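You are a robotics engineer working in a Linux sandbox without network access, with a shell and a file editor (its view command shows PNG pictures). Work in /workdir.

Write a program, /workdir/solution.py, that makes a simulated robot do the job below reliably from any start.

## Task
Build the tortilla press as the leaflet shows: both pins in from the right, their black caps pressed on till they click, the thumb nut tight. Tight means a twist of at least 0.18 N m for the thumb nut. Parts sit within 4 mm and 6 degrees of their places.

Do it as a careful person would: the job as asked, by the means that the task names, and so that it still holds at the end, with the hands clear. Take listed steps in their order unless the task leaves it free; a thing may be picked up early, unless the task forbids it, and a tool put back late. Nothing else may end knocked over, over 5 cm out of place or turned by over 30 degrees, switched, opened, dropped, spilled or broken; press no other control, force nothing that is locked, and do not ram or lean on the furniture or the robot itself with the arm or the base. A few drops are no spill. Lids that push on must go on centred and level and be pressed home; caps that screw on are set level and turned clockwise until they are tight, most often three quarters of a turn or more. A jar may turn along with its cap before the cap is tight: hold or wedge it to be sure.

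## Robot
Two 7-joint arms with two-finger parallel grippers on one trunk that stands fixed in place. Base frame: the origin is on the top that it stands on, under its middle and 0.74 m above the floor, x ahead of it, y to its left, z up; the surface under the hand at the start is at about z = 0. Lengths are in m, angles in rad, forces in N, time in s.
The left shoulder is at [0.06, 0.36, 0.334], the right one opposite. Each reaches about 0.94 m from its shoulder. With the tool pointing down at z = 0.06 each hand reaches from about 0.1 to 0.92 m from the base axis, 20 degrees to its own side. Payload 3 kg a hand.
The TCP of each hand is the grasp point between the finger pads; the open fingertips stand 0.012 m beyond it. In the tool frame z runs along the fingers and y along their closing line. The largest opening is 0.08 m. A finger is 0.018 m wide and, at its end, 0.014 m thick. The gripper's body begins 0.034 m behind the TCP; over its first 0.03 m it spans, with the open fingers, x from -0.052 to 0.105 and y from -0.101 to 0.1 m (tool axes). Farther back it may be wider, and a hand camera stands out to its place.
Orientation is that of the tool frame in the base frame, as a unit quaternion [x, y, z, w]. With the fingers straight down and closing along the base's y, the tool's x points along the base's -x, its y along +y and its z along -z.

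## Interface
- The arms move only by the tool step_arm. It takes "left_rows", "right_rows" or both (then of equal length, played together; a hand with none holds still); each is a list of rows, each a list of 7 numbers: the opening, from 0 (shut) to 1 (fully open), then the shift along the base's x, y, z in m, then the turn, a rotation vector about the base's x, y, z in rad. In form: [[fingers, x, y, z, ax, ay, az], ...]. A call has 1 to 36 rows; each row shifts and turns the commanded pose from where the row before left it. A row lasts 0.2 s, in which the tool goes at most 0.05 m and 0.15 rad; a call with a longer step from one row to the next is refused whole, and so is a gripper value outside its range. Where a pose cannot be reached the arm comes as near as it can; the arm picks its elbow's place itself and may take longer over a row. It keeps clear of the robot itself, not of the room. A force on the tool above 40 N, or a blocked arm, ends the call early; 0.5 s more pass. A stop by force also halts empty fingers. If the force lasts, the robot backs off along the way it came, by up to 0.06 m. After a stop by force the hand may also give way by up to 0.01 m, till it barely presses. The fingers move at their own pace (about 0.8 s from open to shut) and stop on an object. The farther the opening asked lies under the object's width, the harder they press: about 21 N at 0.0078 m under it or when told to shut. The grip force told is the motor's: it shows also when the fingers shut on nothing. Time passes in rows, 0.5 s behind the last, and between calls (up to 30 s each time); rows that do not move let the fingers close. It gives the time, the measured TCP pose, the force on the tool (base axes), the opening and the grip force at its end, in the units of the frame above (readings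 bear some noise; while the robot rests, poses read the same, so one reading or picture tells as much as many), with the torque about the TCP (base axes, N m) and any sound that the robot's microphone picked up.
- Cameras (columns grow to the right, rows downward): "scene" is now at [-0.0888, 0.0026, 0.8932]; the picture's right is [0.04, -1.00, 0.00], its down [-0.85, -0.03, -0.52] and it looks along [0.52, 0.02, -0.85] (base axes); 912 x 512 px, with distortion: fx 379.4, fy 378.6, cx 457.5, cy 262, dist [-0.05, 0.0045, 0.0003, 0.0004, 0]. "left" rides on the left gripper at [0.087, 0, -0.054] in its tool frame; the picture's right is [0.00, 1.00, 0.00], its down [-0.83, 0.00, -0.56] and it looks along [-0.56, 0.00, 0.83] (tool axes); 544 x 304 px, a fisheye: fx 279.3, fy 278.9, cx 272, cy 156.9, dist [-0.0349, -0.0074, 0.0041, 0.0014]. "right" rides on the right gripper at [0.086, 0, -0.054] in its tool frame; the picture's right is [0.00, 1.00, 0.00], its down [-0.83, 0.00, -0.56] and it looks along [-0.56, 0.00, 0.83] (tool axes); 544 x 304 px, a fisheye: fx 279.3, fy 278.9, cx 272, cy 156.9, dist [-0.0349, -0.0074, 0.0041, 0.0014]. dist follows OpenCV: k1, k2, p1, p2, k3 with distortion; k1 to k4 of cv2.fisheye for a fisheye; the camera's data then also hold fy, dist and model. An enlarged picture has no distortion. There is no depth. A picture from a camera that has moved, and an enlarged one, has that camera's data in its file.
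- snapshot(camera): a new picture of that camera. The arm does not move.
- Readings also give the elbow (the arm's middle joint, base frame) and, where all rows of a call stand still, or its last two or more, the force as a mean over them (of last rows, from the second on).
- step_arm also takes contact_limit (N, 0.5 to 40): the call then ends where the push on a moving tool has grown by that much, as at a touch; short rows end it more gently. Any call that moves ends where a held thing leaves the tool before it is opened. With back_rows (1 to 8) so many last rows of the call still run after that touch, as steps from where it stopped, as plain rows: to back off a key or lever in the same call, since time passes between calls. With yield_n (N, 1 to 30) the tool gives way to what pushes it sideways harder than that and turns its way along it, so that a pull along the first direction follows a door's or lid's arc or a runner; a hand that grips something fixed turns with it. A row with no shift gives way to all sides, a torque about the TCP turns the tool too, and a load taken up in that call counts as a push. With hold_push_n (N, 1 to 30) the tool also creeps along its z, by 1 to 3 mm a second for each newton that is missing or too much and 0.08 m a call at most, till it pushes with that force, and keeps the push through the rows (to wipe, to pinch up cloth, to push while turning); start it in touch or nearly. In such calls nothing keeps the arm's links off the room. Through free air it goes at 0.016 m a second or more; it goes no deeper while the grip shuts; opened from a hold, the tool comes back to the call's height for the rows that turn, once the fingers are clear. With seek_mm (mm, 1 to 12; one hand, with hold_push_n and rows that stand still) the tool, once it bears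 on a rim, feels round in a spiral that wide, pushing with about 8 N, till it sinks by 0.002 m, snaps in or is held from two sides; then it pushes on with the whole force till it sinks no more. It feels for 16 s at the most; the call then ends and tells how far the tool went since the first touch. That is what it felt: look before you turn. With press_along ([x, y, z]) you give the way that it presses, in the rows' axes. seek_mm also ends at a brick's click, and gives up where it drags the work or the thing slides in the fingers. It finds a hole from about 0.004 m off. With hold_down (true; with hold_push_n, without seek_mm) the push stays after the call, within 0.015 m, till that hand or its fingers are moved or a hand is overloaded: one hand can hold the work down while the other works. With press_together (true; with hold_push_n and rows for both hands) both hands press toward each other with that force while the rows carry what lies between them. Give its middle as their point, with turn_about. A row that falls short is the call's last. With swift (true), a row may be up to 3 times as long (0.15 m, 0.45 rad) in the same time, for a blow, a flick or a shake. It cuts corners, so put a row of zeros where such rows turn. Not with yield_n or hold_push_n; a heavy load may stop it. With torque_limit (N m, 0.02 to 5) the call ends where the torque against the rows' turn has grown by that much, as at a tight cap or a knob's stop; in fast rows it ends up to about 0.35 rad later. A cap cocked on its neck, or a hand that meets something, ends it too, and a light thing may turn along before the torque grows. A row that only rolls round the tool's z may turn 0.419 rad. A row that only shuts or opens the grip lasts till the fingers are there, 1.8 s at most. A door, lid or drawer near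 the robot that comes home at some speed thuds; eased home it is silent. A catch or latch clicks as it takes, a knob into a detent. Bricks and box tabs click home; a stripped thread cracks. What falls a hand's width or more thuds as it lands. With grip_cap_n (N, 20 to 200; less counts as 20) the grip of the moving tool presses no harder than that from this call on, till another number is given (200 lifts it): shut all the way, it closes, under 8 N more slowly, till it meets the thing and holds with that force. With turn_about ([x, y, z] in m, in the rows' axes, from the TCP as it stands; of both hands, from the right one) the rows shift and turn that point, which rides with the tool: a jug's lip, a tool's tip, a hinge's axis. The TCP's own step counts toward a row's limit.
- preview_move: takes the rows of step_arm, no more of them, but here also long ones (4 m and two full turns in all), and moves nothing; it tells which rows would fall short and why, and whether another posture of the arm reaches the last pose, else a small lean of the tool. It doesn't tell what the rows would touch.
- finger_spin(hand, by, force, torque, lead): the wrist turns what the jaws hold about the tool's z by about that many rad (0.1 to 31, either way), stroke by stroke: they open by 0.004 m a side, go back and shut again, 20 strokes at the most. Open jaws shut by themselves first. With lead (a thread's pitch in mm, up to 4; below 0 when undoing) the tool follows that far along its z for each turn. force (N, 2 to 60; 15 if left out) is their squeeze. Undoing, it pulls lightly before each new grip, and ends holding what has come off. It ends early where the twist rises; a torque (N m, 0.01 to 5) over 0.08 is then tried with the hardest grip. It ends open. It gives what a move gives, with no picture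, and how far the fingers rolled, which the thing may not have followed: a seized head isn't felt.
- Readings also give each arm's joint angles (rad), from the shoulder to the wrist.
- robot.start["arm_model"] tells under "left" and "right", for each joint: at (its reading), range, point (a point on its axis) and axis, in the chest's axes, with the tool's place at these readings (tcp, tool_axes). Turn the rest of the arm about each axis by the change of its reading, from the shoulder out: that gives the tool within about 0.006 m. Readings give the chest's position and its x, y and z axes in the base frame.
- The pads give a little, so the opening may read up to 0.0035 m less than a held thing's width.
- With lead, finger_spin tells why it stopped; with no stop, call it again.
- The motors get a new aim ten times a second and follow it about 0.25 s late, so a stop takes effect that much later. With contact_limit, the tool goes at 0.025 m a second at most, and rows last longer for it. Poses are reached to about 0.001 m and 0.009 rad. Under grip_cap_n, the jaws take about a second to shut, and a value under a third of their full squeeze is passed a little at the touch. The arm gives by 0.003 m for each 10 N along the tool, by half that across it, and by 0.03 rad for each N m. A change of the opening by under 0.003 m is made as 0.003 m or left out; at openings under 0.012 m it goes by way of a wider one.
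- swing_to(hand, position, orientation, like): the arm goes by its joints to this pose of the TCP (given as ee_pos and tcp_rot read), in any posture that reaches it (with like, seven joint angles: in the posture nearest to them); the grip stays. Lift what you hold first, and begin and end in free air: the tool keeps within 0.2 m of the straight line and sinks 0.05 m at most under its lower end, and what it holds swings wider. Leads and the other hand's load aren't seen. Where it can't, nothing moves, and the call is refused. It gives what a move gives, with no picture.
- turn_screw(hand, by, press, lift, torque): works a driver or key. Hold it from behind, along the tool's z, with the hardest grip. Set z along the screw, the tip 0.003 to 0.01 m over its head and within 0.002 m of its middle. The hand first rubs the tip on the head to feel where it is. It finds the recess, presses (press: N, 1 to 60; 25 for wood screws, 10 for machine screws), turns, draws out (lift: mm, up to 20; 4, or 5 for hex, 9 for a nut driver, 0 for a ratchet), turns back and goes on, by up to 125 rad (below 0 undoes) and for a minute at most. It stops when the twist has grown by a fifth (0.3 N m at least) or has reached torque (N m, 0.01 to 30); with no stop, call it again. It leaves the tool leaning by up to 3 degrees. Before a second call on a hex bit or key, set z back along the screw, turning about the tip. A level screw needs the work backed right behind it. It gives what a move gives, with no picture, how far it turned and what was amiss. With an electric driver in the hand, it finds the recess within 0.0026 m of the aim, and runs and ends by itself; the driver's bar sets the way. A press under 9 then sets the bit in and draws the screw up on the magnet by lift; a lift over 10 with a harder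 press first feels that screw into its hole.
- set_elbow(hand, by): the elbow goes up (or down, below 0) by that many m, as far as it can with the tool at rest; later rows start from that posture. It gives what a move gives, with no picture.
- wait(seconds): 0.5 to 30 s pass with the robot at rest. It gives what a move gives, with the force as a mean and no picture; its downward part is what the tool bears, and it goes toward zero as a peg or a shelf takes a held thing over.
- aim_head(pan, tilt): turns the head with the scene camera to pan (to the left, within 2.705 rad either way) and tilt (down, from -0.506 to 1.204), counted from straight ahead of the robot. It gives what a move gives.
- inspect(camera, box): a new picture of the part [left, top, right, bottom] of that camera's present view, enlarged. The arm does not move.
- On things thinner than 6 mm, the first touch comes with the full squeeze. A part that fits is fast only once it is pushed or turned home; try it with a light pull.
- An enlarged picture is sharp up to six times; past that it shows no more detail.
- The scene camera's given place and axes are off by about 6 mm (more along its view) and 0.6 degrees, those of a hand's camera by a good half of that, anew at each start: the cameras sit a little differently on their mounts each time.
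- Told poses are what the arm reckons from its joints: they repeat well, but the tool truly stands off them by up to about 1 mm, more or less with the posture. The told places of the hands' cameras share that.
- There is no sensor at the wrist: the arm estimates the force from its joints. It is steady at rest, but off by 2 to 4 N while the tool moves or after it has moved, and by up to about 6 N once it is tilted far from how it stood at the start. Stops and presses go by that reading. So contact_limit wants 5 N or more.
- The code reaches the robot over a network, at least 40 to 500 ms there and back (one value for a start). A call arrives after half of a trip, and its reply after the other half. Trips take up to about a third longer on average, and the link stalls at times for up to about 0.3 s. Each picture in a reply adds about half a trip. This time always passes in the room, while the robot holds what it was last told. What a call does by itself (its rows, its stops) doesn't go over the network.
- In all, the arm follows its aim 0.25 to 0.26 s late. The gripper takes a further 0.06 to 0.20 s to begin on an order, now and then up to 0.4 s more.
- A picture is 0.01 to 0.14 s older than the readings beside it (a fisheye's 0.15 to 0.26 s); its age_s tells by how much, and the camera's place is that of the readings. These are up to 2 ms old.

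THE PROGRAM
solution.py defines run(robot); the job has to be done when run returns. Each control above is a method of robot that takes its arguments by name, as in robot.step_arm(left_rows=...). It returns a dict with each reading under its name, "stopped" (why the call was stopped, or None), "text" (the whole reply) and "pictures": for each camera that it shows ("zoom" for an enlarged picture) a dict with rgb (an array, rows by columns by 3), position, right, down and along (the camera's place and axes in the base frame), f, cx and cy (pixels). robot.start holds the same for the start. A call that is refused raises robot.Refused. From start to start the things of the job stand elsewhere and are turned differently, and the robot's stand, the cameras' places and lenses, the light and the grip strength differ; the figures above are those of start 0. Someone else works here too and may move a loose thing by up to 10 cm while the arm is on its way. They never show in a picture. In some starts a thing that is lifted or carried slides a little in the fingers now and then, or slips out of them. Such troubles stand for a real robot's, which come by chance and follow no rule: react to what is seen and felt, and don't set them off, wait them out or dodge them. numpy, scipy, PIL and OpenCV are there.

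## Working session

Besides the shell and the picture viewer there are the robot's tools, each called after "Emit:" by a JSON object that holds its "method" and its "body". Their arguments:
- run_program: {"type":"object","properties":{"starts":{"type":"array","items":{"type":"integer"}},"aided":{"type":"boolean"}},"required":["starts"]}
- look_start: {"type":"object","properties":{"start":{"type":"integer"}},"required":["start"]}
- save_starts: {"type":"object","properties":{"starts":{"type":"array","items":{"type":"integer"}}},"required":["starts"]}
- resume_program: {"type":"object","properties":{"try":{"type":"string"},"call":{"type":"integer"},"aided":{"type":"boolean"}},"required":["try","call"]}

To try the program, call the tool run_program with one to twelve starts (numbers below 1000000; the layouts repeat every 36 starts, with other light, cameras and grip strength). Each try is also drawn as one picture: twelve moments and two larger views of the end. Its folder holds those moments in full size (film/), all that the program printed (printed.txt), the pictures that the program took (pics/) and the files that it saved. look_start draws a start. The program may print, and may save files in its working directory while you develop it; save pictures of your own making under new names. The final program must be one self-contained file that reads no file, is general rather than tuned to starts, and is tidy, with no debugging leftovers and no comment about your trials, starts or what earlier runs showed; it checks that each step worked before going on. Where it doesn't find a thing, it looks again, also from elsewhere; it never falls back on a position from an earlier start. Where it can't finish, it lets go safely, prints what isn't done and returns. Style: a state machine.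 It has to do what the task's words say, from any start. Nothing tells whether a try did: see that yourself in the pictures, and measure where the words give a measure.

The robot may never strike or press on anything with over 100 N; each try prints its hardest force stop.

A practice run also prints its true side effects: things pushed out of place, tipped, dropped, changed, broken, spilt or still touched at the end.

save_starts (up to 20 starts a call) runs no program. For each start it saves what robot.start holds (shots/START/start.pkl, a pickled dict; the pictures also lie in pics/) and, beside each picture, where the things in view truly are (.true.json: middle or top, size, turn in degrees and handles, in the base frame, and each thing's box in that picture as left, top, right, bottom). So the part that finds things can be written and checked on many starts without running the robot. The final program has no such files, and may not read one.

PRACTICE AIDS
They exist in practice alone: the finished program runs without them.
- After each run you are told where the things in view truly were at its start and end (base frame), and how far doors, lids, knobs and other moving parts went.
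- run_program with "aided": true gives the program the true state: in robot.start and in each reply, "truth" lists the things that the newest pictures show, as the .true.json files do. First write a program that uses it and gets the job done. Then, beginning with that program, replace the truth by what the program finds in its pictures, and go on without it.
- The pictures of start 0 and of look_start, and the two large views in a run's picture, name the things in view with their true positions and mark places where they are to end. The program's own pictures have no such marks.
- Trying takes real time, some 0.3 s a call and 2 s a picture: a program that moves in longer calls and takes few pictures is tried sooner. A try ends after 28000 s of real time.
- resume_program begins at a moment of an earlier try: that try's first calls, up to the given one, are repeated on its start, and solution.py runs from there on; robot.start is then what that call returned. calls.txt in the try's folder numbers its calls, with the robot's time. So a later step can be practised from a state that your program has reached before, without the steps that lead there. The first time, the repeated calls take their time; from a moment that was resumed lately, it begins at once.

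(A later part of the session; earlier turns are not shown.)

```bash
cd /workdir; cat src/10_geometry.py src/30_fit.py
```

```text
import itertools
from collections import namedtuple

import cv2
import numpy as np
from scipy.spatial.transform import Rotation

MM = 1e-3
DEG = np.pi / 180
X, Y, Z = np.eye(3)


# ---------------------------------------------------------------- geometry

def unit(v):
    return v / np.maximum(np.linalg.norm(v, axis=-1, keepdims=True), 1e-12)


def turn(vector):
    """Rotation matrix of a rotation vector."""
    return cv2.Rodrigues(np.asarray(vector, float))[0]


def turn_vector(rotation):
    return Rotation.from_matrix(rotation).as_rotvec()


def frame(position=(0, 0, 0), rotation=None):
    pose = np.eye(4)
    pose[:3, 3] = position
    if rotation is not None:
        pose[:3, :3] = rotation
    return pose


def spin(axis, angle):
    return frame(rotation=turn(axis * angle))


def inverse(pose):
    return frame(-pose[:3, :3].T @ pose[:3, 3], pose[:3, :3].T)


def apply(pose, points):
    return np.asarray(points, float) @ pose[:3, :3].T + pose[:3, 3]


def shifted(pose, shift):
    return frame(pose[:3, 3] + shift, pose[:3, :3])


def nudged(pose, step):
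    """The pose shifted by step[:3] and turned about its own origin by step[3:]."""
    return frame(pose[:3, 3] + step[:3], turn(step[3:]) @ pose[:3, :3])


def step_between(start, end):
    return np.r_[end[:3, 3] - start[:3, 3], turn_vector(end[:3, :3] @ start[:3, :3].T)]


def angle_between(a, b):
    return np.arccos(np.clip(unit(a) @ unit(b), -1, 1))


def turn_onto(a, b):
    """The shortest rotation that takes direction a to direction b."""
    axis = np.cross(a, b)
    if np.linalg.norm(axis) < 1e-9:
        axis = np.cross(a, X if abs(a[0]) < 0.9 else Y)
    return turn(unit(axis) * angle_between(a, b))


def cross(a, b):
    return a[..., [1, 2, 0]] * b[..., [2, 0, 1]] - a[..., [2, 0, 1]] * b[..., [1, 2, 0]]


class Solids:
    """A set of boxes and cylinders (along their own z), for sight and collision tests."""

    def __init__(self, poses=(), halves=(), rounds=()):
        self.poses = np.array(poses, float).reshape(-1, 4, 4)
        self.halves = np.array(halves, float).reshape(-1, 3)
        self.rounds = np.array(rounds, bool)

    def __len__(self):
        return len(self.rounds)

    @staticmethod
    def join(sets):
        sets = [Solids(), *sets]
        return Solids(*(np.concatenate([getattr(s, name) for s in sets])
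                        for name in ('poses', 'halves', 'rounds')))

    def moved(self, pose):
        return Solids(pose @ self.poses, self.halves, self.rounds)

    def grown(self, margin):
        return Solids(self.poses, self.halves + margin, self.rounds)

    def pick(self, which):
        return Solids(self.poses[which], self.halves[which], self.rounds[which])

    def local(self, points):
        return (points[None] - self.poses[:, None, :3, 3]) @ self.poses[:, :3, :3]

    def distances(self, points):
        """Signed distance from each solid (rows) to each point (columns)."""
        q = np.abs(self.local(points))
        q[self.rounds, :, 0] = np.hypot(q[self.rounds, :, 0], q[self.rounds, :, 1])
        q[self.rounds, :, 1] = -1
        q -= self.halves[:, None]
        a, b, c = q[..., 0], q[..., 1], q[..., 2]
        outside = np.sqrt(np.maximum(a, 0) ** 2 + np.maximum(b, 0) ** 2 + np.maximum(c, 0) ** 2)
        return outside + np.minimum(np.maximum(np.maximum(a, b), c), 0)

    def near(self, point, reach):
        return self.pick(self.distances(np.array([point]))[:, 0] < reach)

    def hide(self, points, eye):
        """Which points are hidden from the eye."""
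        if not len(self) or not len(points):
            return np.zeros(len(points), bool)
        middle = points.mean(0)
        spread = np.linalg.norm(points - middle, axis=1).max()
        centres = self.poses[:, :3, 3] - middle
        sight = eye - middle
        along = np.clip(centres @ sight / (sight @ sight), 0, 1)
        aside = np.linalg.norm(centres - along[:, None] * sight, axis=1)
        close = self.pick(aside < spread + np.linalg.norm(self.halves, axis=1))
        start = close.local(points)
        ray = close.local(eye[None]) - start
        ray[np.abs(ray) < 1e-9] = 1e-9
        half = close.halves[:, None]
        first, second = (-half - start) / ray, (half - start) / ray
        low, high = np.minimum(first, second), np.maximum(first, second)
        enter = np.maximum(np.maximum(low[..., 0], low[..., 1]), np.maximum(low[..., 2], 0))
        leave = np.minimum(np.minimum(high[..., 0], high[..., 1]), np.minimum(high[..., 2], 1))
        hit = enter < leave
        r = close.rounds
        flat, way = start[r, :, :2], ray[r, :, :2]
        nearest = np.clip(-(flat * way).sum(2) / (way * way).sum(2), enter[r], leave[r])
        hit[r] &= np.linalg.norm(flat + nearest[..., None] * way, axis=2) < close.halves[r, :1]
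        return hit.any(0)


class Shape:
    """A rigid model: solids, sample points on its edges and on its skin. Sizes are given in mm."""

    def __init__(self, spacing):
        self.spacing = spacing
        self.solids = Solids()
        self.edges = np.zeros((0, 4, 3))
        self.sides = np.zeros((0, 4))
        self.skin = np.zeros((0, 2, 3))
        self.hulls = []

    def count(self, length, spacing=None):
        return max(2, int(round(length) / (spacing or self.spacing) + 0.5))

    def add_edges(self, points, tangents, first, second):
        parts = np.broadcast_arrays(np.asarray(points) * MM, tangents, first, second)
        self.edges = np.concatenate([self.edges, np.stack(parts, 1)])

    def add_skin(self, points, normals):
        parts = np.broadcast_arrays(np.asarray(points) * MM, normals)
        self.skin = np.concatenate([self.skin, np.stack(parts, 1)])

    def add_solid(self, centre, half, is_round, rotation=None):
        solid = Solids([frame(np.array(centre) * MM, rotation)], [np.array(half) * MM], [is_round])
        self.solids = Solids.join([self.solids, solid])

    def line(self, start, end, first, second):
        start, end = np.array(start, float), np.array(end, float)
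        n = self.count(np.linalg.norm(end - start))
        points = start + (np.arange(n)[:, None] + 0.5) / n * (end - start)
        self.add_edges(points, unit(end - start), first, second)
        return self

    def box(self, xs, ys, zs, drawn=True):
        bounds = np.array([xs, ys, zs], float)
        centre, half = bounds.mean(1), np.abs(np.diff(bounds)[:, 0]) / 2
        self.add_solid(centre, half, False)
        self.hulls.append((centre + half * list(itertools.product((-1, 1), repeat=3))) * MM)
        for i in range(3):
            j, k = (i + 1) % 3, (i + 2) % 3
            a, b, c = np.eye(3)[[i, j, k]]
            if drawn:
                for s, t in itertools.product((-1, 1), repeat=2):
                    middle = centre + s * half[j] * b + t * half[k] * c
                    self.line(middle - half[i] * a, middle + half[i] * a, s * b, t * c)
            u, v = (np.linspace(-1, 1, self.count(2 * half[m], 2.5 * self.spacing) + 1) * half[m]
                    for m in (j, k))
            grid = (u[:, None, None] * b + v[None, :, None] * c).reshape(-1, 3)
            for s in (-1, 1):
                self.add_skin(centre + s * half[i] * a + grid, s * a)
        return self

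    def ring(self, radius, least=12):
        n = max(least, self.count(2 * np.pi * radius))
        angles = (np.arange(n) + 0.5) * 2 * np.pi / n
        return np.stack([np.cos(angles), np.sin(angles), np.zeros(n)], 1)

    def hole(self, centre, normal, diameter):
        radial = self.ring(diameter / 2, 20) @ turn_onto(Z, normal).T
        self.add_edges(centre + radial * diameter / 2, np.cross(normal, radial), normal, normal)
        return self

    def square_hole(self, centre, width):
        corners = centre + width / 2 * np.array([[1, 1, 0], [-1, 1, 0], [-1, -1, 0], [1, -1, 0]])
        for i in range(4):
            self.line(corners[i - 1], corners[i], Z, Z)
        return self

    def lathe(self, profile, at=(0, 0)):
        """A turned solid along z; the profile lists (radius, height) from the bottom up."""
        at = np.r_[at, 0.0]
        profile = np.array([(0, profile[0][1]), *profile, (0, profile[-1][1])], float)
        run = np.diff(profile, axis=0)
        normals = unit(np.stack([run[:, 1], -run[:, 0]], 1))
        hull = []
        for (radius, height), below, above in zip(profile[1:-1], normals, normals[1:]):
            radial = self.ring(radius)
            self.add_edges(at + radial * radius + height * Z, np.cross(Z, radial),
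                           radial * below[0] + Z * below[1], radial * above[0] + Z * above[1])
            hull.append(at + self.ring(0) * radius + height * Z)
        self.hulls.append(np.concatenate(hull) * MM)
        for (r0, z0), (r1, z1), normal in zip(profile, profile[1:], normals):
            for f in np.linspace(0, 1, self.count(np.hypot(r1 - r0, z1 - z0), 2.5 * self.spacing)):
                radial = self.ring(0)
                self.add_skin(at + radial * (r0 + f * (r1 - r0)) + (z0 + f * (z1 - z0)) * Z,
                              radial * normal[0] + Z * normal[1])
            if z1 > z0:
                radius = min(r0, r1)
                self.add_solid(at + (z0 + z1) / 2 * Z, (radius, radius, (z1 - z0) / 2), True)
                n = self.count(z1 - z0)
                f = (np.arange(n)[:, None] + 0.5) / n
                points = ((1 - f) * (r0, z0) + f * (r1, z1)) * MM
                self.sides = np.concatenate([self.sides, np.c_[points, np.tile(normal, (n, 1))]])
                self.lathe_at = at * MM
        return self

    def outline(self, eye):
        """Edge points that face the eye (own frame): points, tangents, and outward
        normals, which are zero where the edge isn't part of the silhouette."""
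        points, tangents, first, second = self.edges.transpose(1, 0, 2)
        sight = unit(eye - points)
        a, b = (sight * first).sum(1), (sight * second).sum(1)
        keep = np.maximum(a, b) > 0.1
        outward = (first + second) * (np.minimum(a, b) < 0)[:, None]
        found = [(points[keep], tangents[keep], outward[keep])]
        if len(self.sides):
            eye = eye - self.lathe_at
            radius, height, nr, nz = self.sides.T
            cosine = (radius - nz * (eye[2] - height) / nr) / max(np.hypot(*eye[:2]), 1e-6)
            keep = np.abs(cosine) < 0.98
            radius, height, nr, nz = self.sides[keep].T[:, :, None]
            for sign in (-1, 1):
                angle = np.arctan2(eye[1], eye[0]) + sign * np.arccos(cosine[keep])
                radial = np.stack([np.cos(angle), np.sin(angle), 0 * angle], 1)
                found.append((self.lathe_at + radial * radius + Z * height,
                              Z * nr - radial * nz, radial * nr + Z * nz))
        return tuple(np.concatenate(column) for column in zip(*found))


# ---------------------------------------------------------------- fitting models to pictures

def information(shift, rotation):
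    """Inverse covariance of a pose from its spreads in position and in angle."""
    return np.diag(1 / np.r_[np.broadcast_to(shift, 3), np.broadcast_to(rotation, 3)] ** 2)


class Estimate:
    """A pose that a fit may adjust, with what was believed about it beforehand."""

    def __init__(self, pose=None, shape=None, shift=1.0, rotation=1.0):
        self.pose = np.eye(4) if pose is None else pose
        self.shape = shape
        self.believe(shift, rotation)

    def believe(self, shift, rotation):
        self.prior, self.info = self.pose, information(shift, rotation)
        return self

    @property
    def position(self):
        return self.pose[:3, 3]

    @property
    def solids(self):
        return self.shape.solids.moved(self.pose)


class View:
    """An enlarged picture. `mount` corrects the camera's seat, `stance` the arm's reckoning;
    `screen` holds the solids of the robot that may hide things."""

    def __init__(self, picture, mount, stance, screen):
        self.rgb = picture['rgb']
        axes = np.array([picture['right'], picture['down'], picture['along']]).T
        self.told = frame(picture['position'], Rotation.from_matrix(axes).as_matrix())
        self.f, self.centre = picture['f'], np.array([picture['cx'], picture['cy']]) - 0.5
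        self.size = np.array(self.rgb.shape[1::-1])
        self.mount, self.stance, self.screen = mount, stance, screen
        self.layers = {}

    @property
    def pose(self):
        seated = self.told @ self.mount.pose
        return frame(seated[:3, 3] + self.stance.position, self.stance.pose[:3, :3] @ seated[:3, :3])

    @property
    def eye(self):
        return self.pose[:3, 3]

    def project(self, points):
        pose = self.pose
        local = (points - pose[:3, 3]) @ pose[:3, :3]
        return self.f * local[..., :2] / np.maximum(local[..., 2:], 1e-3) + self.centre

    def contains(self, pixels, margin=2):
        return ((pixels > margin) & (pixels < self.size - 1 - margin)).all(-1)

    def rays(self, pixels):
        local = np.c_[(pixels - self.centre) / self.f, np.ones(len(pixels))]
        return unit(local @ self.pose[:3, :3].T)

    def on_level(self, pixels, height):
        rays = self.rays(pixels)
        return self.eye + rays * ((height - self.eye[2]) / np.minimum(rays[:, 2:], -1e-3))

    def scale(self, point):
        """Pixels per metre at that point."""
        pose = self.pose
        return self.f / max((point - pose[:3, 3]) @ pose[:3, 2], 0.02)

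    def layer(self, blur):
        """The picture, smoothed by that many pixels and lifted off black."""
        if blur not in self.layers:
            self.layers[blur] = cv2.GaussianBlur(self.rgb.astype(np.float32), (0, 0), blur) + 12
        return self.layers[blur]


Trace = namedtuple('Trace', 'points normals outer')


def trace(view, body, screen):
    """The edges of a body that the view shows: points in the body's frame, their
    normals in the picture, and which of them lie on the silhouette."""
    eye = view.eye
    local, tangents, outward = body.shape.outline(apply(inverse(body.pose), eye))
    points = apply(body.pose, local)
    pixels = view.project(points)
    keep = np.flatnonzero(view.contains(pixels, 3))
    hiding = Solids.join([body.solids.grown(-0.15 * MM), screen])
    keep = keep[~hiding.hide(points[keep] + 0.4 * MM * unit(eye - points[keep]), eye)]
    points, pixels, axes = points[keep], pixels[keep], body.pose[:3, :3].T
    along = unit(view.project(points + 0.1 * MM * tangents[keep] @ axes) - pixels)
    normals = along[:, ::-1] * (1, -1)
    side = ((view.project(points + 0.1 * MM * outward[keep] @ axes) - pixels) * normals).sum(1)
    normals[side < 0] *= -1
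    return Trace(local[keep], normals, outward[keep].any(1))


def find_edges(view, pixels, normals, reach):
    """Search along each normal for the likeliest edge: its offset in pixels and its strength (0 to 1)."""
    pitch, blur = (1.0, 1.0) if reach <= 14 else (2.0, 2.0)
    n = int(np.ceil(reach / pitch)) + 2
    offsets = np.arange(-n, n + 1) * pitch
    line = pixels[:, None] + offsets[None, :, None] * normals[:, None]
    aside = 2 * pitch * normals[:, None, ::-1] * (1, -1)
    places = np.concatenate([line - aside, line, line + aside]).astype(np.float32)
    profile = cv2.remap(view.layer(blur), places, None, cv2.INTER_LINEAR, borderMode=cv2.BORDER_REPLICATE)
    profile = profile.reshape(3, len(pixels), -1, 3).sum(0) / 3
    change = (profile[:, 2:] - profile[:, :-2]) / profile.mean(1)[:, None] @ TONES
    slope = np.sqrt(np.einsum('ijk,ijk->ij', change, change))
    before, here, after = slope[:, :-2], slope[:, 1:-1], slope[:, 2:]
    strength = here ** 2 / (here ** 2 + EDGE_CONTRAST ** 2) * ((here >= before) & (here > after))
    merit = strength * here ** 0.25 * np.exp(-0.5 * (offsets[2:-2] / (0.6 * reach)) ** 2)
    best = np.arange(len(pixels)), merit.argmax(1)
    bend = np.minimum(before[best] - 2 * here[best] + after[best], -1e-9)
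    fraction = np.clip(0.5 * (before[best] - after[best]) / bend, -0.5, 0.5)
    return offsets[2:-2][best[1]] + pitch * fraction, strength[best]


TONES = np.array([[0.3, 0.5, 0.2], [1.5, -1.5, 0], [0, 1.5, -1.5]], np.float32).T
EDGE_CONTRAST = 0.06
EDGE_SPREAD = 0.5
EDGE_COUNT = 40
Match = namedtuple('Match', 'view body rides', defaults=(False,))


def fit(matches, free, screen, reaches, steps=2):
    """Adjust the `free` estimates until the bodies' edges lie on those in the views.

    `reaches` are the shrinking search distances in metres. A match that `rides` moves with its
    camera. Returns the covariance of the free estimates."""
    slots = {id(e): slice(6 * i, 6 * i + 6) for i, e in enumerate(free)}
    bodies = list({id(m.body): m.body for m in matches}.values())
    hessian = np.eye(6 * len(free))
    for stage, reach in enumerate(reaches):
        if stage % 2 == 0:
            traces = [trace(m.view, m.body, Solids.join(
                [screen] + ([] if m.rides == 'finger' else [m.view.screen])
                + [b.solids for b in bodies if b is not m.body])) for m in matches]
        for _ in range(steps):
            hessian, gradient = np.zeros((2, 6 * len(free), 6 * len(free)))
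            gradient = gradient[0]
            for estimate in free:
                slot = slots[id(estimate)]
                hessian[slot, slot] += estimate.info
                gradient[slot] += estimate.info @ step_between(estimate.pose, estimate.prior)
            for (view, body, rides), edges in zip(matches, traces):
                if len(edges.points) < 4:
                    continue
                camera = view.pose
                axes, eye = camera[:3, :3], camera[:3, 3]
                points = apply(body.pose, edges.points)
                local = (points - eye) @ axes
                flat = local[:, :2] / local[:, 2:]
                scale = view.f / np.median(local[:, 2])
                span = np.clip(reach * scale, 2.0, 60.0)
                offset, strength = find_edges(view, view.f * flat + view.centre, edges.normals, span)
                weight = strength / (1 + (offset / max(0.3 * span, 0.8)) ** 2) ** 2
                weight *= min(1, EDGE_COUNT / max(weight.sum(), 1)) / max(EDGE_SPREAD, 0.08 * span) ** 2
                pull = view.f / local[:, 2:] * np.c_[edges.normals, -(edges.normals * flat).sum(1)]
                world = pull @ axes.T
                rows = np.zeros((len(points), len(gradient)))
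                if id(body) in slots:
                    rows[:, slots[id(body)]] = np.c_[world, cross(points - body.position, world)]
                if id(view.stance) in slots and not rides:
                    rows[:, slots[id(view.stance)]] = -np.c_[world, cross(points - eye, world)]
                if id(view.mount) in slots:
                    rows[:, slots[id(view.mount)]] = -np.c_[pull, cross(local, pull)]
                hessian += rows.T @ (rows * weight[:, None])
                gradient += rows.T @ (weight * offset)
            change = np.linalg.solve(hessian, gradient)
            for estimate in free:
                estimate.pose = nudged(estimate.pose, change[slots[id(estimate)]])
    return np.linalg.inv(hessian)
```

```bash
cd /workdir; cat src/50_arm.py dev/xl.py build.py tr.py mont.py; cat src/00* 2>/dev/null
```

```text
# ---------------------------------------------------------------- the arm's own geometry

def hand_shape():
    shape = Shape(4)
    shape.box((-21, 21), (-101, 101), (-44, -34))
    shape.box((-32, 32), (-103, 103), (-100, -44))
    shape.box((-52, -30), (-25, 25), (-100, -45))
    shape.box((72, 106), (-18, 18), (-80, -44))
    shape.box((30, 80), (-8, 8), (-100, -70))
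    return shape.lathe([(46, -160), (46, -100)])


def finger_shape():
    return Shape(1.6).box((-9, 9), (0, 14), (-7, 12)).box((-10.5, 10.5), (6, 26), (-36, -7))


HAND, FINGER = hand_shape(), finger_shape()


def finger_poses(width):
    return [frame(Y * width / 2), frame(-Y * width / 2) @ spin(Z, np.pi)]


def hand_solids(width):
    return Solids.join([HAND.solids] + [FINGER.solids.moved(p) for p in finger_poses(width)])


def rotations(axis, angles):
    """Rotation matrices about one axis for many angles."""
    k = np.array([[0, -axis[2], axis[1]], [axis[2], 0, -axis[0]], [-axis[1], axis[0], 0]])
    return np.eye(3) + np.sin(angles)[:, None, None] * k + (1 - np.cos(angles))[:, None, None] * (k @ k)


class Kinematics:
    """Forward and inverse kinematics of one arm for many postures at once, and its links as balls."""

    def __init__(self, model, chest):
        self.at = np.array(model['at'])
        self.low, self.high = np.array(model['range']).T
        self.points = apply(chest, model['point'])
        self.axes = unit(np.array(model['axis'])) @ chest[:3, :3].T
        axes = Rotation.from_matrix(np.array(model['tool_axes']).T).as_matrix()
        self.tool = chest @ frame(model['tcp'], axes)
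        shoulder, upper, elbow, wrist, roll = self.points[[1, 2, 3, 5, 6]]
        lift, bend, flex = self.axes[[1, 3, 5]]
        forearm = self.axes[4] * np.sign(self.axes[4] @ (wrist - elbow))
        down = self.tool[:3, 2]
        knuckle = roll + down * ((wrist - roll) @ down)
        balls = [(0, shoulder - Z * h, 0.065) for h in (0.1, 0.18, 0.26)]
        balls += [(0, shoulder + lift * s, 0.06) for s in (-0.075, 0, 0.075)]
        balls += [(1, shoulder + (upper - shoulder) * f, 0.062) for f in (0.35, 0.55, 0.75)]
        balls += [(2, elbow + bend * s, 0.057) for s in (-0.06, 0, 0.06)]
        balls += [(3, wrist - forearm * d, 0.06) for d in (0.33, 0.28, 0.22)]
        balls += [(4, wrist - forearm * d + flex * s, r) for d, s, r in (
            (0.18, 0.045, 0.052), (0.13, 0.075, 0.038), (0.08, 0.085, 0.038), (0, 0.075, 0.057), (0, 0.04, 0.057))]
        balls += [(5, wrist, 0.052), (5, knuckle, 0.052), (5, knuckle - down * 0.035, 0.052),
                  (5, knuckle + down * 0.04, 0.05)]
        self.links, self.centres, self.radii = (np.array(column) for column in zip(*balls))

    def chain(self, postures):
        """For each posture, how each link has moved from where the model describes it."""
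        postures = np.atleast_2d(postures)
        moves = np.zeros((len(postures), 7, 4, 4))
        moves[..., 3, 3] = 1
        for j in range(7):
            rotation = rotations(self.axes[j], postures[:, j] - self.at[j])
            moves[:, j, :3, :3], moves[:, j, :3, 3] = rotation, self.points[j] - rotation @ self.points[j]
            if j:
                moves[:, j] = moves[:, j - 1] @ moves[:, j]
        return moves

    def poses(self, postures):
        return self.chain(postures)[:, 6] @ self.tool

    def balls(self, postures):
        moves = self.chain(postures)[:, self.links]
        return np.einsum('nbij,bj->nbi', moves[..., :3, :3], self.centres) + moves[..., :3, 3]

    def solve(self, goals, seeds, rounds=30, slack=0.08):
        """Postures near the seeds that reach the goals, and which of them do."""
        postures = np.array(np.atleast_2d(seeds), float)
        goals = np.broadcast_to(goals, (len(postures), 4, 4))
        weights = np.array([1, 1, 1, 0.3, 0.3, 0.3])
        for count in range(rounds + 1):
            moves = self.chain(postures)
            poses = moves[:, 6] @ self.tool
            twist = Rotation.from_matrix(goals[:, :3, :3] @ poses[:, :3, :3].transpose(0, 2, 1)).as_rotvec()
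            error = np.c_[goals[:, :3, 3] - poses[:, :3, 3], twist] * weights
            reached = np.linalg.norm(error, axis=1) < 0.3 * MM
            if reached.all() or count == rounds:
                return postures, reached
            axes = np.einsum('njab,jb->nja', moves[..., :3, :3], self.axes)
            points = np.einsum('njab,jb->nja', moves[..., :3, :3], self.points) + moves[..., :3, 3]
            columns = np.concatenate([cross(axes, poses[:, None, :3, 3] - points), axes], 2) * weights
            pinned = (postures <= self.low + slack) | (postures >= self.high - slack)
            for _ in range(2 if pinned.any() else 1):
                gram = columns.transpose(0, 2, 1) @ columns + 2e-4 * np.eye(6)
                change = (columns @ np.linalg.solve(gram, error[..., None]))[..., 0]
                columns = columns * ~(pinned & (change * (postures - (self.low + self.high) / 2) > 0))[..., None]
            change *= np.minimum(1, 0.5 / np.maximum(np.abs(change).max(1, keepdims=True), 1e-9))
            postures = np.clip(postures + change, self.low + slack, self.high - slack)
import numpy as np, pickle, time
from scipy.spatial.transform import Rotation as Rot
from PIL import Image
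R0=Rot.from_quat([0,1,0,0])
def ori(yaw,tilt=0):
    # tilt>0: camera side up
    return Rot.from_euler('z',yaw,degrees=True)*Rot.from_euler('y',-tilt,degrees=True)*R0
def proj(c,P):
    d=np.asarray(P)-c['position']; x,y,z=d@c['right'],d@c['down'],d@c['along']
    if c.get('model')=='fisheye':
        r=np.hypot(x,y); t=np.arctan2(r,z); k=c['dist']; td=t*(1+k[0]*t**2+k[1]*t**4+k[2]*t**6+k[3]*t**8)
        return c['cx']+c['f']*td*x/r, c['cy']+c['fy']*td*y/r
    if c.get('model')=='radial':
        a,b=x/z,y/z; r2=a*a+b*b; k=c['dist']; s=1+k[0]*r2+k[1]*r2*r2
        return c['cx']+c['f']*a*s, c['cy']+c['fy']*b*s
    return c['cx']+c['f']*x/z, c['cy']+c['f']*y/z
class X:
    def __init__(s,robot):
        s.r=robot; s.st=robot.start; s.mount={}; s.log=[]
        for h in ('left','right'):
            c=s.st['pictures'].get(h)
            if c is None: continue
            R=Rot.from_quat(s.st[h+'_tcp_rot']); p=np.array(s.st[h+'_ee_pos'])
            s.mount[h]={**c,**{k:R.inv().apply(c[k]) for k in('right','down','along')},'position':R.inv().apply(c['position']-p)}
    def pose(s,h): return np.array(s.st[h+'_ee_pos']),Rot.from_quat(s.st[h+'_tcp_rot'])
    def cam(s,h):
        if h=='scene': return s.r.start['pictures']['scene']
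        p,R=s.pose(h); c=s.mount[h]
        return {**c,**{k:R.apply(c[k]) for k in('right','down','along')},'position':p+R.apply(c['position'])}
    def swing(s,h,p,R,**k):
        s.st=s.r.swing_to(hand=h,position=[float(v) for v in p],orientation=[float(v) for v in R.as_quat()],**k); return s.st
    def line(s,h,p,R=None,g=1,step=0.04,**k):
        p0,R0_=s.pose(h); R=R or R0_; d=np.array(p)-p0; w=(R*R0_.inv()).as_rotvec()
        n=int(max(1,np.ceil(np.linalg.norm(d)/step),np.ceil(np.linalg.norm(w)/0.14)))
        s.st=s.r.step_arm(**{h+'_rows':[[g,*map(float,d/n),*map(float,w/n)]]*n},**k); return s.st
    def look(s,h,P,dist,yaw,tilt=0):
        R=ori(yaw,tilt); a=R.apply([-0.5,0,0.866]); cp=np.array(P)-a*dist
        s.swing(h,cp-R.apply([0.087,0,-0.054]),R)
    def zoom(s,h,P,size,name):
        c=s.cam(h); u,v=proj(c,P); w=c['f']*size/np.linalg.norm(np.array(P)-c['position'])/2
        hh=w if h!='scene' else w*512/912
        H,W=c['rgb'].shape[:2]
        r=s.r.inspect(camera=h,box=[float(max(0,u-w)),float(max(0,v-hh)),float(min(W,u+w)),float(min(H,v+hh))])
        z=r['pictures']['zoom']; s.log.append(dict(name=name,cam=h,pic=z,st={k:v for k,v in s.st.items() if k!='pictures'}))
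        Image.fromarray(z['rgb']).save(name+'.png'); return z
    def save(s): pickle.dump(s.log,open('log.pkl','wb'))
import glob,sys
src=''.join(open(f).read() for f in sorted(glob.glob('/workdir/src/*.py')))
open('/workdir/dev/sol.py','w').write(src)
if len(sys.argv)>1:
    extra='' if sys.argv[1]=='-' else '\n\n'+open(sys.argv[1]).read()
    open('/workdir/solution.py','w').write(src+extra)
import json,glob,collections
def truth(s):
    out=[]
    for c in ('scene','left','right'):
        for t in json.load(open(f'shots/{s}/pics/000_{c}.true.json'))['things']:
            if not any(o['name']==t['name'] and o['centre']==t['centre'] for o in out): out.append(t)
    return out
if __name__=='__main__':
    D=collections.defaultdict(list)
    for s in range(36):
        for t in truth(s): D[t['name']].append((s,t))
    for n,l in D.items():
        print(n,len(l),set(tuple(t['size']) for s,t in l), set(k for s,t in l for k in t))
    for n in ('press base','press plate','press lever','long pin','short pin'):
        print(n)
        print('; '.join(f"{s}:{t['centre']} {t['yaw']:.0f} {t['tilt']}" for s,t in D[n]))
import sys,glob
from PIL import Image, ImageDraw
out,cols,size=sys.argv[1],int(sys.argv[2]),int(sys.argv[3]); fs=sys.argv[4:]
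g=0.7
ims=[Image.open(f).convert('RGB') for f in fs]
h=max(int(size*i.size[1]/i.size[0]) for i in ims)
im=Image.new('RGB',(cols*size,h*((len(fs)+cols-1)//cols)))
for i,(a,f) in enumerate(zip(ims,fs)):
    a=a.resize((size,int(size*a.size[1]/a.size[0])),Image.LANCZOS).point(lambda v:int(255*(v/255)**g))
    ImageDraw.Draw(a).text((3,3),f.split('/')[-1][:-4],fill='yellow')
    im.paste(a,(size*(i%cols),h*(i//cols)))
im.save(out)
```

View /workdir/start0/pics/000_scene.png

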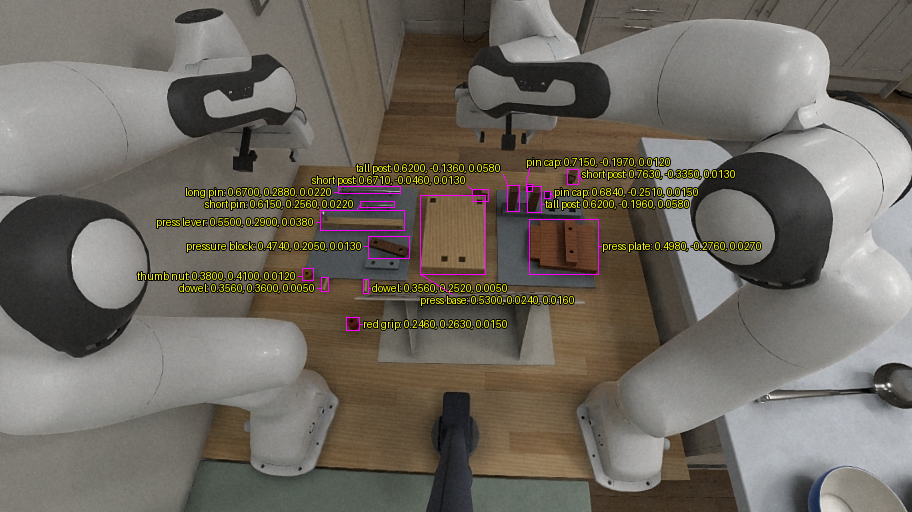

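```bash
cd /workdir; cat dev/dv.py dev/meas.py dev/meas2.py dev/t2.py dev/t3.py; ls v shots/0 shots/0/pics runs/007_start2 runs/007_start2/pics; cat solution.py | head -80
```

```text
import sys; sys.path.insert(0,'/workdir/dev'); sys.path.insert(0,'/workdir')
from sol import *
import pickle, time, glob
from PIL import Image, ImageDraw
np.set_printoptions(precision=3,suppress=True,linewidth=160)
def overlay(view,bodies,screen=None,k=1,gamma=0.7,crop=None):
    im=(255*(view.rgb/255.)**gamma).astype(np.uint8)
    im=cv2.resize(im,None,fx=k,fy=k,interpolation=cv2.INTER_CUBIC)
    for b in bodies:
        t=trace(view,b,Solids.join([screen or Solids()]+[o.solids for o in bodies if o is not b]))
        if not len(t.points): continue
        for p,o in zip(view.project(apply(b.pose,t.points)),t.outer):
            cv2.circle(im,tuple(int(v) for v in np.round(((p+.5)*k-.5)*16)),14,(0,255,0) if o else (0,200,255),-1,cv2.LINE_AA,4)
    return im
def sheet(ims,path,cols=4,size=480,names=None):
    h=max(int(size*i.shape[0]/i.shape[1]) for i in ims)
    out=Image.new('RGB',(cols*size,h*((len(ims)+cols-1)//cols)))
    for i,a in enumerate(ims):
        a=Image.fromarray(a).resize((size,int(size*a.shape[0]/a.shape[1])),Image.LANCZOS)
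        ImageDraw.Draw(a).text((3,3),str(names[i] if names else i),fill='yellow')
        out.paste(a,(size*(i%cols),h*(i//cols)))
    out.save(path)
from dv import *
def load(run):
    L=pickle.load(open(f'/workdir/runs/{run}/log.pkl','rb')); m=Estimate(None,None,4*MM,0.5*DEG); st={}; V={}
    for l in L:
        key=tuple(np.round(l['pic']['position'],3))
        s=st.setdefault(key,Estimate(None,None,0.5*MM,0.03*DEG))
        V[l['name']]=View(l['pic'],m,s,Solids())
    return V,m,list(st.values())
def dims(make,d,bodies,views,free,fixed=(),reach=(8,8,6,6,4,4,3,2,1.5,1,1,.6,.5,.5),screen=None):
    keys=[k for k in d if k not in fixed]; nk=len(keys); est=bodies+free; n=nk+6*len(est); d0=dict(d)
    for r in reach:
        shape=make(d); shapes=[make({**d,k:d[k]+1e-3}) for k in keys]
        H=np.zeros((n,n)); g=np.zeros(n); H[:nk,:nk]=np.eye(nk)*0.2; res=[]
        for i,e in enumerate(est):
            s=slice(nk+6*i,nk+6*i+6); H[s,s]+=e.info*1e-6; g[s]+=e.info@step_between(e.pose,e.prior)*1e-3
        for b in bodies: b.shape=shape
        for b in bodies:
          for v in views:
            t=trace(v,b,Solids.join([screen or Solids()]+[o.solids for o in bodies if o is not b]))
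            if len(t.points)<5: continue
            eye=apply(inverse(b.pose),v.eye); all0=shape.outline(eye)[0]
            idx=np.argmin(np.linalg.norm(all0[None]-t.points[:,None],axis=2),axis=1)
            P=apply(b.pose,t.points); px=v.project(P); span=np.clip(r*MM*v.scale(P.mean(0)),2.5,70)
            off,s=find_edges(v,px,t.normals,span); w=s/(1+(off/(0.6*span))**2)**2/max(1,span*0.1)**2
            res+=list(np.abs(off[s>.5]))
            J=np.zeros((len(P),n))
            for j,sh in enumerate(shapes):
                a=sh.outline(eye)[0]
                if len(a)==len(all0): J[:,j]=((v.project(apply(b.pose,a[idx]))-px)*t.normals).sum(1)/1e-3
            for i,e in enumerate(est):
                if e not in (b,v.mount,v.stance): continue
                for j in range(6):
                    q=np.zeros(6); q[j]=1e-6; keep=e.pose; e.pose=nudged(keep,q)
                    J[:,nk+6*i+j]=((v.project(apply(b.pose,t.points))-px)*t.normals).sum(1)/1e-3; e.pose=keep
            H+=J.T@(J*w[:,None]); g+=J.T@(w*off)
        x=np.linalg.solve(H,g); sd=np.sqrt(np.diag(np.linalg.inv(H)))
        for j,k in enumerate(keys): d[k]+=x[j]
        for i,e in enumerate(est): e.pose=nudged(e.pose,x[nk+6*i:nk+6*i+6]*1e-3)
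    print(' '.join(f'{k}={d[k]:.2f}({sd[j]:.2f})' for j,k in enumerate(keys)),'res px',np.median(res))
    for b in bodies: b.shape=make(d); print('  pose',b.position*1000,turn_vector(b.pose[:3,:3])/DEG)
    return d
def base(d):
    s=Shape(2).box((-d['L'],d['L']),(-d['W'],d['W']),(0,32))
    for y in(-1,1):
        s.square_hole(np.array([d['xs'],y*d['ys'],32]),d['ws']); s.square_hole(np.array([d['xt'],y*d['yt'],32]),d['wt'])
    return s
def plate(d):
    s=Shape(2).box((d['x0'],d['x1']),(-d['W'],d['W']),(0,d['h'])).box((d['x1'],90),(-d['w'],d['w']),(0,d['h2'])).box((d['r0'],d['r1']),(-d['rw'],d['rw']),(d['h'],d['H']))
    for y in(-1,1):
        s.hole(np.array([d['dx'],y*d['dy'],d['H']]),Z,d['dd']); s.hole(np.array([d['hx'],y*d['w'],d['hz']]),Y*y,d['hd'])
    return s
def tall(d):
    s=Shape(1.5).box((-d['a'],d['a']),(-d['b'],d['b']),(0,d['H']))
    for y in(-1,1): s.hole(np.array([0,y*d['b'],d['hz']]),Y*y,d['hd'])
    return s
def at(x,y,z,yaw=0): return frame(np.array([x,y,z])*MM,turn(Z*yaw*DEG))
if __name__=='__main__':
    V,m,st=load('007_start5')
    vs=[v for n,v in V.items() if 'base' in n]
    b=Estimate(frame([0.48,0.024,0]),None,0.5*MM,0.1*DEG)
    dims(base,dict(L=125,W=85,xs=103,ys=68,ws=17,xt=-98,yt=23,wt=17),[b],vs,[m]+st[-3:],fixed=('L','W'))
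    print(m.position*1000,turn_vector(m.pose[:3,:3])/DEG,[s.position*1000 for s in st[-3:]])
    ims=[overlay(v,[b]) for v in vs[:8:2]]
    m.believe(0.5*MM,0.05*DEG)
    vs=[v for n,v in V.items() if 'plate' in n]
    b=Estimate(at(430,-259,6,-3),None,0.5*MM,0.3*DEG)
    dims(plate,dict(x0=-90,x1=65,W=75,h=20,h2=20,w=54,r0=-29,r1=-1,rw=70,H=42,dx=-15,dy=38,dd=10.4,hx=79,hz=10,hd=9),[b],vs,[m]+st[:4])
    ims+=[overlay(vs[i],[b]) for i in(0,3,10,13)]
    vs=[v for n,v in V.items() if 'tall' in n]
    bs=[Estimate(at(573,-238,26,-3),None,0.5*MM,0.5*DEG),Estimate(at(576,-178,26,-3),None,0.5*MM,0.5*DEG)]
    dims(tall,dict(a=13,b=11,H=82,hz=68,hd=9),bs,vs,[m]+st[4:8])
    ims+=[overlay(vs[i],bs) for i in(0,2,4,6)]
    sheet(ims,'/workdir/v/a.png',size=420)
from meas import *
def short(d):
    s=Shape(1).box((-d['a'],d['a']),(-d['b'],d['b']),(0,d['H'])).box((-d['t'],d['t']),(-d['t2'],d['t2']),(-d['T'],0))
    for y in(-1,1): s.hole(np.array([0,y*d['b'],d['hz']]),Y*y,d['hd'])
    return s
def cap(d):
    return Shape(1).lathe([(d['r']-d['c0'],0),(d['r'],d['c0']),(d['r'],d['H']-d['c1']),(d['r1'],d['H'])]).hole(np.zeros(3),-Z,d['hd'])
def pin(L):
  def f(d):
    return Shape(1.5).lathe([(d['r0'],d['L']*-1),(d['r'],-d['L']+d['c']),(d['r'],0),(d['R'],0),(d['R'],d['h'])])
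  return f
def lever(d):
    s=Shape(2).box((d['x0'],d['x1']),(-d['w'],d['w']),(0,d['h'])).lathe([(d['r'],d['h']),(d['r'],d['H']-d['c']),(d['r']-d['c'],d['H'])],(d['sx'],0))
    for y in(-1,1): s.hole(np.array([0,y*d['w'],d['hz']]),Y*y,d['hd'])
    return s
def block(d):
    s=Shape(1.5).box((-d['a'],d['a']),(-d['b'],d['b']),(0,d['h']))
    for y in(-1,1): s.hole(np.array([0,y*d['y'],d['h']]),Z,d['hd'])
    return s
def grip(d):
    return Shape(1).lathe([(d['r']-d['c'],0),(d['r'],d['c']),(d['r'],d['H']-d['c']),(d['r']-d['c'],d['H'])]).hole(Z*d['H'],Z,d['hd'])
def nut(d):
    return Shape(1).lathe([(d['r'],0),(d['r'],d['H'])]).hole(Z*d['H'],Z,d['hd'])
def dowel(d):
    return Shape(1).lathe([(d['r1'],0),(d['r'],d['c']),(d['r'],d['H']-d['c']),(d['r1'],d['H'])])
if __name__=='__main__':
    ims=[]
    V,m,st=load('006_start1')
    bs=[Estimate(at(650,-350,22,29-90),None,1*MM,1*DEG),Estimate(at(496,-138,22,-46-90),None,1*MM,1*DEG)]
    vs=list(V.values())
    R=(6,6,4,4,3,3,2,1.5,1,1,.6,.4,.3)
    dims(short,dict(a=13,b=12,H=30,t=8,t2=8,T=16,hz=10,hd=8.8),bs,vs[:6],[m]+st,reach=R); ims+=[overlay(vs[i],bs) for i in(1,5)]
    print(m.position*1000,turn_vector(m.pose[:3,:3])/DEG)
    m.believe(.5*MM,.1*DEG)
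    bs=[Estimate(at(632,-304,6),None,1*MM,1*DEG),Estimate(frame([.668,-.235,.009],turn(Y*90*DEG)),None,2*MM,(5*DEG,5*DEG,5*DEG))]
    dims(cap,dict(r=9,c0=.8,c1=2,r1=7,H=18,hd=10),bs,vs[6:],[m]+st,reach=R[2:]); ims+=[overlay(vs[i],bs) for i in(7,9)]
    V,m,st=load('007_start4')
    g=lambda k:[v for n,v in V.items() if k in n]
    b=Estimate(at(435-6,197,6,-58-90),None,1*MM,1*DEG)
    dims(block,dict(a=14,b=55,h=14,y=38,hd=11),[b],g('block'),[m]+st,reach=(8,8)+R); ims+=[overlay(v,[b]) for v in g('block')[1:2]]
    print(m.position*1000,turn_vector(m.pose[:3,:3])/DEG); m.believe(1*MM,.2*DEG)
    b=Estimate(at(500,290-116.5+13,6,90),None,1*MM,1*DEG)
    dims(lever,dict(x0=-13,x1=220,w=11,h=22,r=4,H=63,c=1,sx=210,hz=11,hd=8.8),[b],g('lever'),[m]+st,reach=R); ims+=[overlay(g('lever')[i],[b]) for i in(4,5,7)]
    for L,x,y in((174,620,288),(84,565,256)):
        b=Estimate(frame(np.array([x,y+(L+12)/2-12,22])*MM,turn(X*-90*DEG)),None,1*MM,1*DEG)
        dims(pin(L),dict(r0=1.5,L=L,r=4,c=4,R=9,h=12),[b],g('lpin'),[m]+st,reach=R[3:]); ims+=[overlay(g('lpin')[i],[b]) for i in((2,5) if L>100 else (3,))]
    b=Estimate(at(440,278,6),None,1*MM,1*DEG); dims(grip,dict(r=13,c=1,H=30,hd=9),[b],g('grip'),[m]+st,reach=R[3:]); ims+=[overlay(g('grip')[1],[b])]
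    b=Estimate(frame([.369,.429,.004],turn(X*-18*DEG)),None,1*MM,3*DEG); dims(nut,dict(r=13.8,H=12,hd=8.4),[b],g('nut'),[m]+st,reach=R[2:]); ims+=[overlay(g('nut')[1],[b])]
    b=Estimate(at(339,279,6),None,1*MM,1*DEG); dims(dowel,dict(r=5,r1=4,c=1.5,H=36),[b],g('dowel'),[m]+st,reach=R[4:]); ims+=[overlay(g('dowel')[2],[b])]
    sheet(ims,'/workdir/v/a.png',cols=5,size=380)
from dv import *
def projs(c,P):
    d=P-c['position']; x,y,z=d@c['right'],d@c['down'],d@c['along']
    a,b=x/z,y/z; r2=a*a+b*b; k=c['dist']; s=1+k[0]*r2+k[1]*r2*r2
    return c['cx']+c['f']*a*s-.5, c['cy']+c['fy']*b*s-.5
ims=[]
for s in (0,1,3,13,25,30):
    c=pickle.load(open(f'/workdir/shots/{s}/start.pkl','rb'))['pictures']['scene']
    xs=np.arange(1.0,-.1,-.002); ys=np.arange(.8,-.8,-.002)
    P=np.stack([*np.meshgrid(xs,ys,indexing='ij'),np.zeros((len(xs),len(ys)))],-1)
    u,v=projs(c,P); im=cv2.remap(c['rgb'],u.astype('f'),v.astype('f'),cv2.INTER_CUBIC)
    im=(255*(im/255.)**.7).astype(np.uint8)
    for y in np.arange(-.7,.71,.1): im[::6,int(round((.8-y)/.002))]=(255,0,0) if abs(abs(y)-.5)<.01 else (255,255,0)
    for x in np.arange(0,.91,.1): im[int(round((1-x)/.002)),::6]=(255,0,0) if abs(x-.5)<.01 else (255,255,0)
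    ims.append(im)
sheet(ims,'/workdir/v/a.png',cols=3,size=660)
from dv import *
from t2 import projs
ims=[]
for s in (0,3,13,8):
    S=pickle.load(open(f'/workdir/shots/{s}/start.pkl','rb')); c=S['pictures']['scene']
    im=cv2.resize((255*(c['rgb']/255.)**.7).astype(np.uint8),None,fx=2,fy=2)
    for h in('left','right'):
        K=Kinematics(S['arm_model'][h],frame(S['chest position'],np.array(S['chest axes']).T))
        B=K.balls(S[h+'_joint angles'])[0]
        for b,r in zip(B,K.radii):
            a=unit(b-c['position']); e1=unit(np.cross(a,Z+.01*X)); e2=np.cross(a,e1); t=np.linspace(0,6.3,40)[:,None]
            u,v=projs(c,b+r*(np.cos(t)*e1+np.sin(t)*e2)); cv2.polylines(im,[np.c_[u*2,v*2].astype(np.int32)],False,(255,0,0),1)
        T=K.poses(S[h+'_joint angles'])[0]
        u,v=projs(c,apply(T,HAND.edges[:,0]))
        for p in np.c_[u*2,v*2].astype(int): im[np.clip(p[1],0,1023),np.clip(p[0],0,1823)]=(0,255,0)
    ims.append(im)
sheet(ims[:2],'/workdir/v/a.png',cols=1,size=1500)
t0=time.time(); seeds=np.random.uniform(K.low,K.high,(100,7))*.5+.5*K.at
q,ok=K.solve(frame([.4,0,.1],turn(Y*np.pi)),seeds); print(ok.mean(),time.time()-t0)
runs/007_start2:
00_f0.png
00_h0.png
01_f45.png
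01_h45.png
02_f90.png
02_h90.png
03_f135.png
03_h135.png
04_f180.png
04_h180.png
05_f-45.png
05_h-45.png
06_f-90.png
06_h-90.png
07_front.png
08_front1.png
08_own1_-1.png
08_own1_1.png
09_front0.3.png
09_own0.3_-1.png
09_own0.3_1.png
10_front0.png
10_own0_-1.png
10_own0_1.png
calls.txt
film
film.png
log.pkl
pics
printed.txt
solution.py

runs/007_start2/pics:
000_left.json
000_left.png
000_right.json
000_right.png
000_scene.json
000_scene.png
005_zoom.json
005_zoom.png
006_zoom.json
006_zoom.png
008_zoom.json
008_zoom.png
009_zoom.json
009_zoom.png
012_zoom.json
012_zoom.png
013_zoom.json
013_zoom.png
015_zoom.json
015_zoom.png
016_zoom.json
016_zoom.png
019_zoom.json
019_zoom.png
020_zoom.json
020_zoom.png
023_zoom.json
023_zoom.png
024_zoom.json
024_zoom.png
026_zoom.json
026_zoom.png
027_zoom.json
027_zoom.png
030_zoom.json
030_zoom.png
032_zoom.json
032_zoom.png
033_zoom.json
033_zoom.png
034_zoom.json
034_zoom.png
036_zoom.json
036_zoom.png
037_zoom.json
037_zoom.png
039_zoom.json
039_zoom.png
041_zoom.json
041_zoom.png
042_zoom.json
042_zoom.png
043_zoom.json
043_zoom.png

shots/0:
pics
start.pkl

shots/0/pics:
000_left.json
000_left.png
000_left.true.json
000_right.json
000_right.png
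000_right.true.json
000_scene.json
000_scene.png
000_scene.true.json

v:
a.png
b.png
c.png
leaf0.png
leaf1.png
leaf2.png
m0.png
m12.png
m18.png
m24.png
m6.png
import sys,os; sys.path.insert(0,'/workdir/dev')
from xl import *
def run(robot):
    x=X(robot); T=robot.start['truth']; S=int(os.getcwd().split('start')[-1]); t0=time.time(); k=0
    def g(n): return np.array([t for t in T if t['name']==n][0]['centre'])
    def multi(h,n,P,size,dist=0.3,views=((0,-15),(80,15),(-80,15))):
        nonlocal k
        for yaw,tilt in views:
            try:
                x.look(h,P,dist,yaw,tilt)
                for q,(PP,ss) in enumerate(size):
                    x.zoom(h,np.array(P)+PP,ss,f'{k:02d}_{n}{q}')
                k+=1
            except robot.Refused as e: print(e)
    if S==2:
        # gripper seen from the other hand
        x.swing('right',[0.5,-0.15,0.33],ori(0))
        x.swing('left',[0.5,0.17,0.30],ori(-90,56))
        for yaw in (0,45,90,135,180,-45,-90):
            x.swing('right',[0.5,-0.15,0.33],ori(yaw))
            x.zoom('left',[0.5,-0.15,0.42],0.34,f'{k:02d}_h{yaw}'); 
            x.zoom('left',[0.5,-0.15,0.35],0.14,f'{k:02d}_f{yaw}'); k+=1
        x.swing('right',[0.5,-0.15,0.33],ori(90,80))
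        x.zoom('left',[0.5,-0.17,0.36],0.28,f'{k:02d}_front'); k+=1
        for w in (1,0.3,0):
            x.st=robot.step_arm(right_rows=[[w,0,0,0,0,0,0]]*3); print(x.st['right_gripper_width'])
            p,R=x.pose('right')
            x.zoom('left',p,0.12,f'{k:02d}_front{w}')
            for s in(-1,1): x.zoom('right',p+R.apply([0,s*(0.04*w+0.005),0]),0.045,f'{k:02d}_own{w}_{s}')
            k+=1
    if S==4:
        x.swing('right',[0.45,-0.36,0.33],ori(0))
        z=np.zeros(3)
        multi('left','lpin',g('long pin'),[(z,0.22),([0,0.08,0],0.06),([0,-0.07,0],0.06),([-0.055,-0.03,0],0.11)],views=((0,-15),(0,20),(80,15),(-80,15)))
        multi('left','lever',g('press lever'),[(z,0.26),([0,0.1,0],0.08),([0,-0.1,-0.02],0.06)],views=((0,-15),(0,20),(-80,15)))
        multi('left','block',g('pressure block'),[(z,0.13)])
        multi('left','grip',g('red grip'),[(z,0.06)],0.25)
        multi('left','nut',g('thumb nut'),[(z,0.06)],0.25,views=((0,-15),(0,15),(80,15)))
        multi('left','dowel',g('dowel'),[(z,0.06),([0.03,-0.05,0],0.12)],0.25,views=((0,-15),(-80,15)))
    if S==5:
        x.swing('left',[0.45,0.36,0.33],ori(0))
        z=np.zeros(3)
        multi('right','plate',g('press plate'),[(z,0.24),([0.075,0.05,-0.01],0.07),([0.075,-0.05,-0.01],0.07),([-0.01,0,0.02],0.15)],0.32,views=((0,-15),(0,20),(80,15),(-80,15)))
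        multi('right','tall',g('tall post'),[(z,0.13),([0,-0.03,-0.03],0.26)],0.32,views=((0,-15),(0,20),(80,15),(-80,15)))
        multi('right','base',[0.48,0.024,0.032],[(z,0.3),([0.105,0.067,0],0.06),([0.105,-0.067,0],0.06),([-0.1,0,0],0.09)],0.32,views=((0,-15),(80,15),(-80,15)))
    x.save(); print(time.time()-t0)
```

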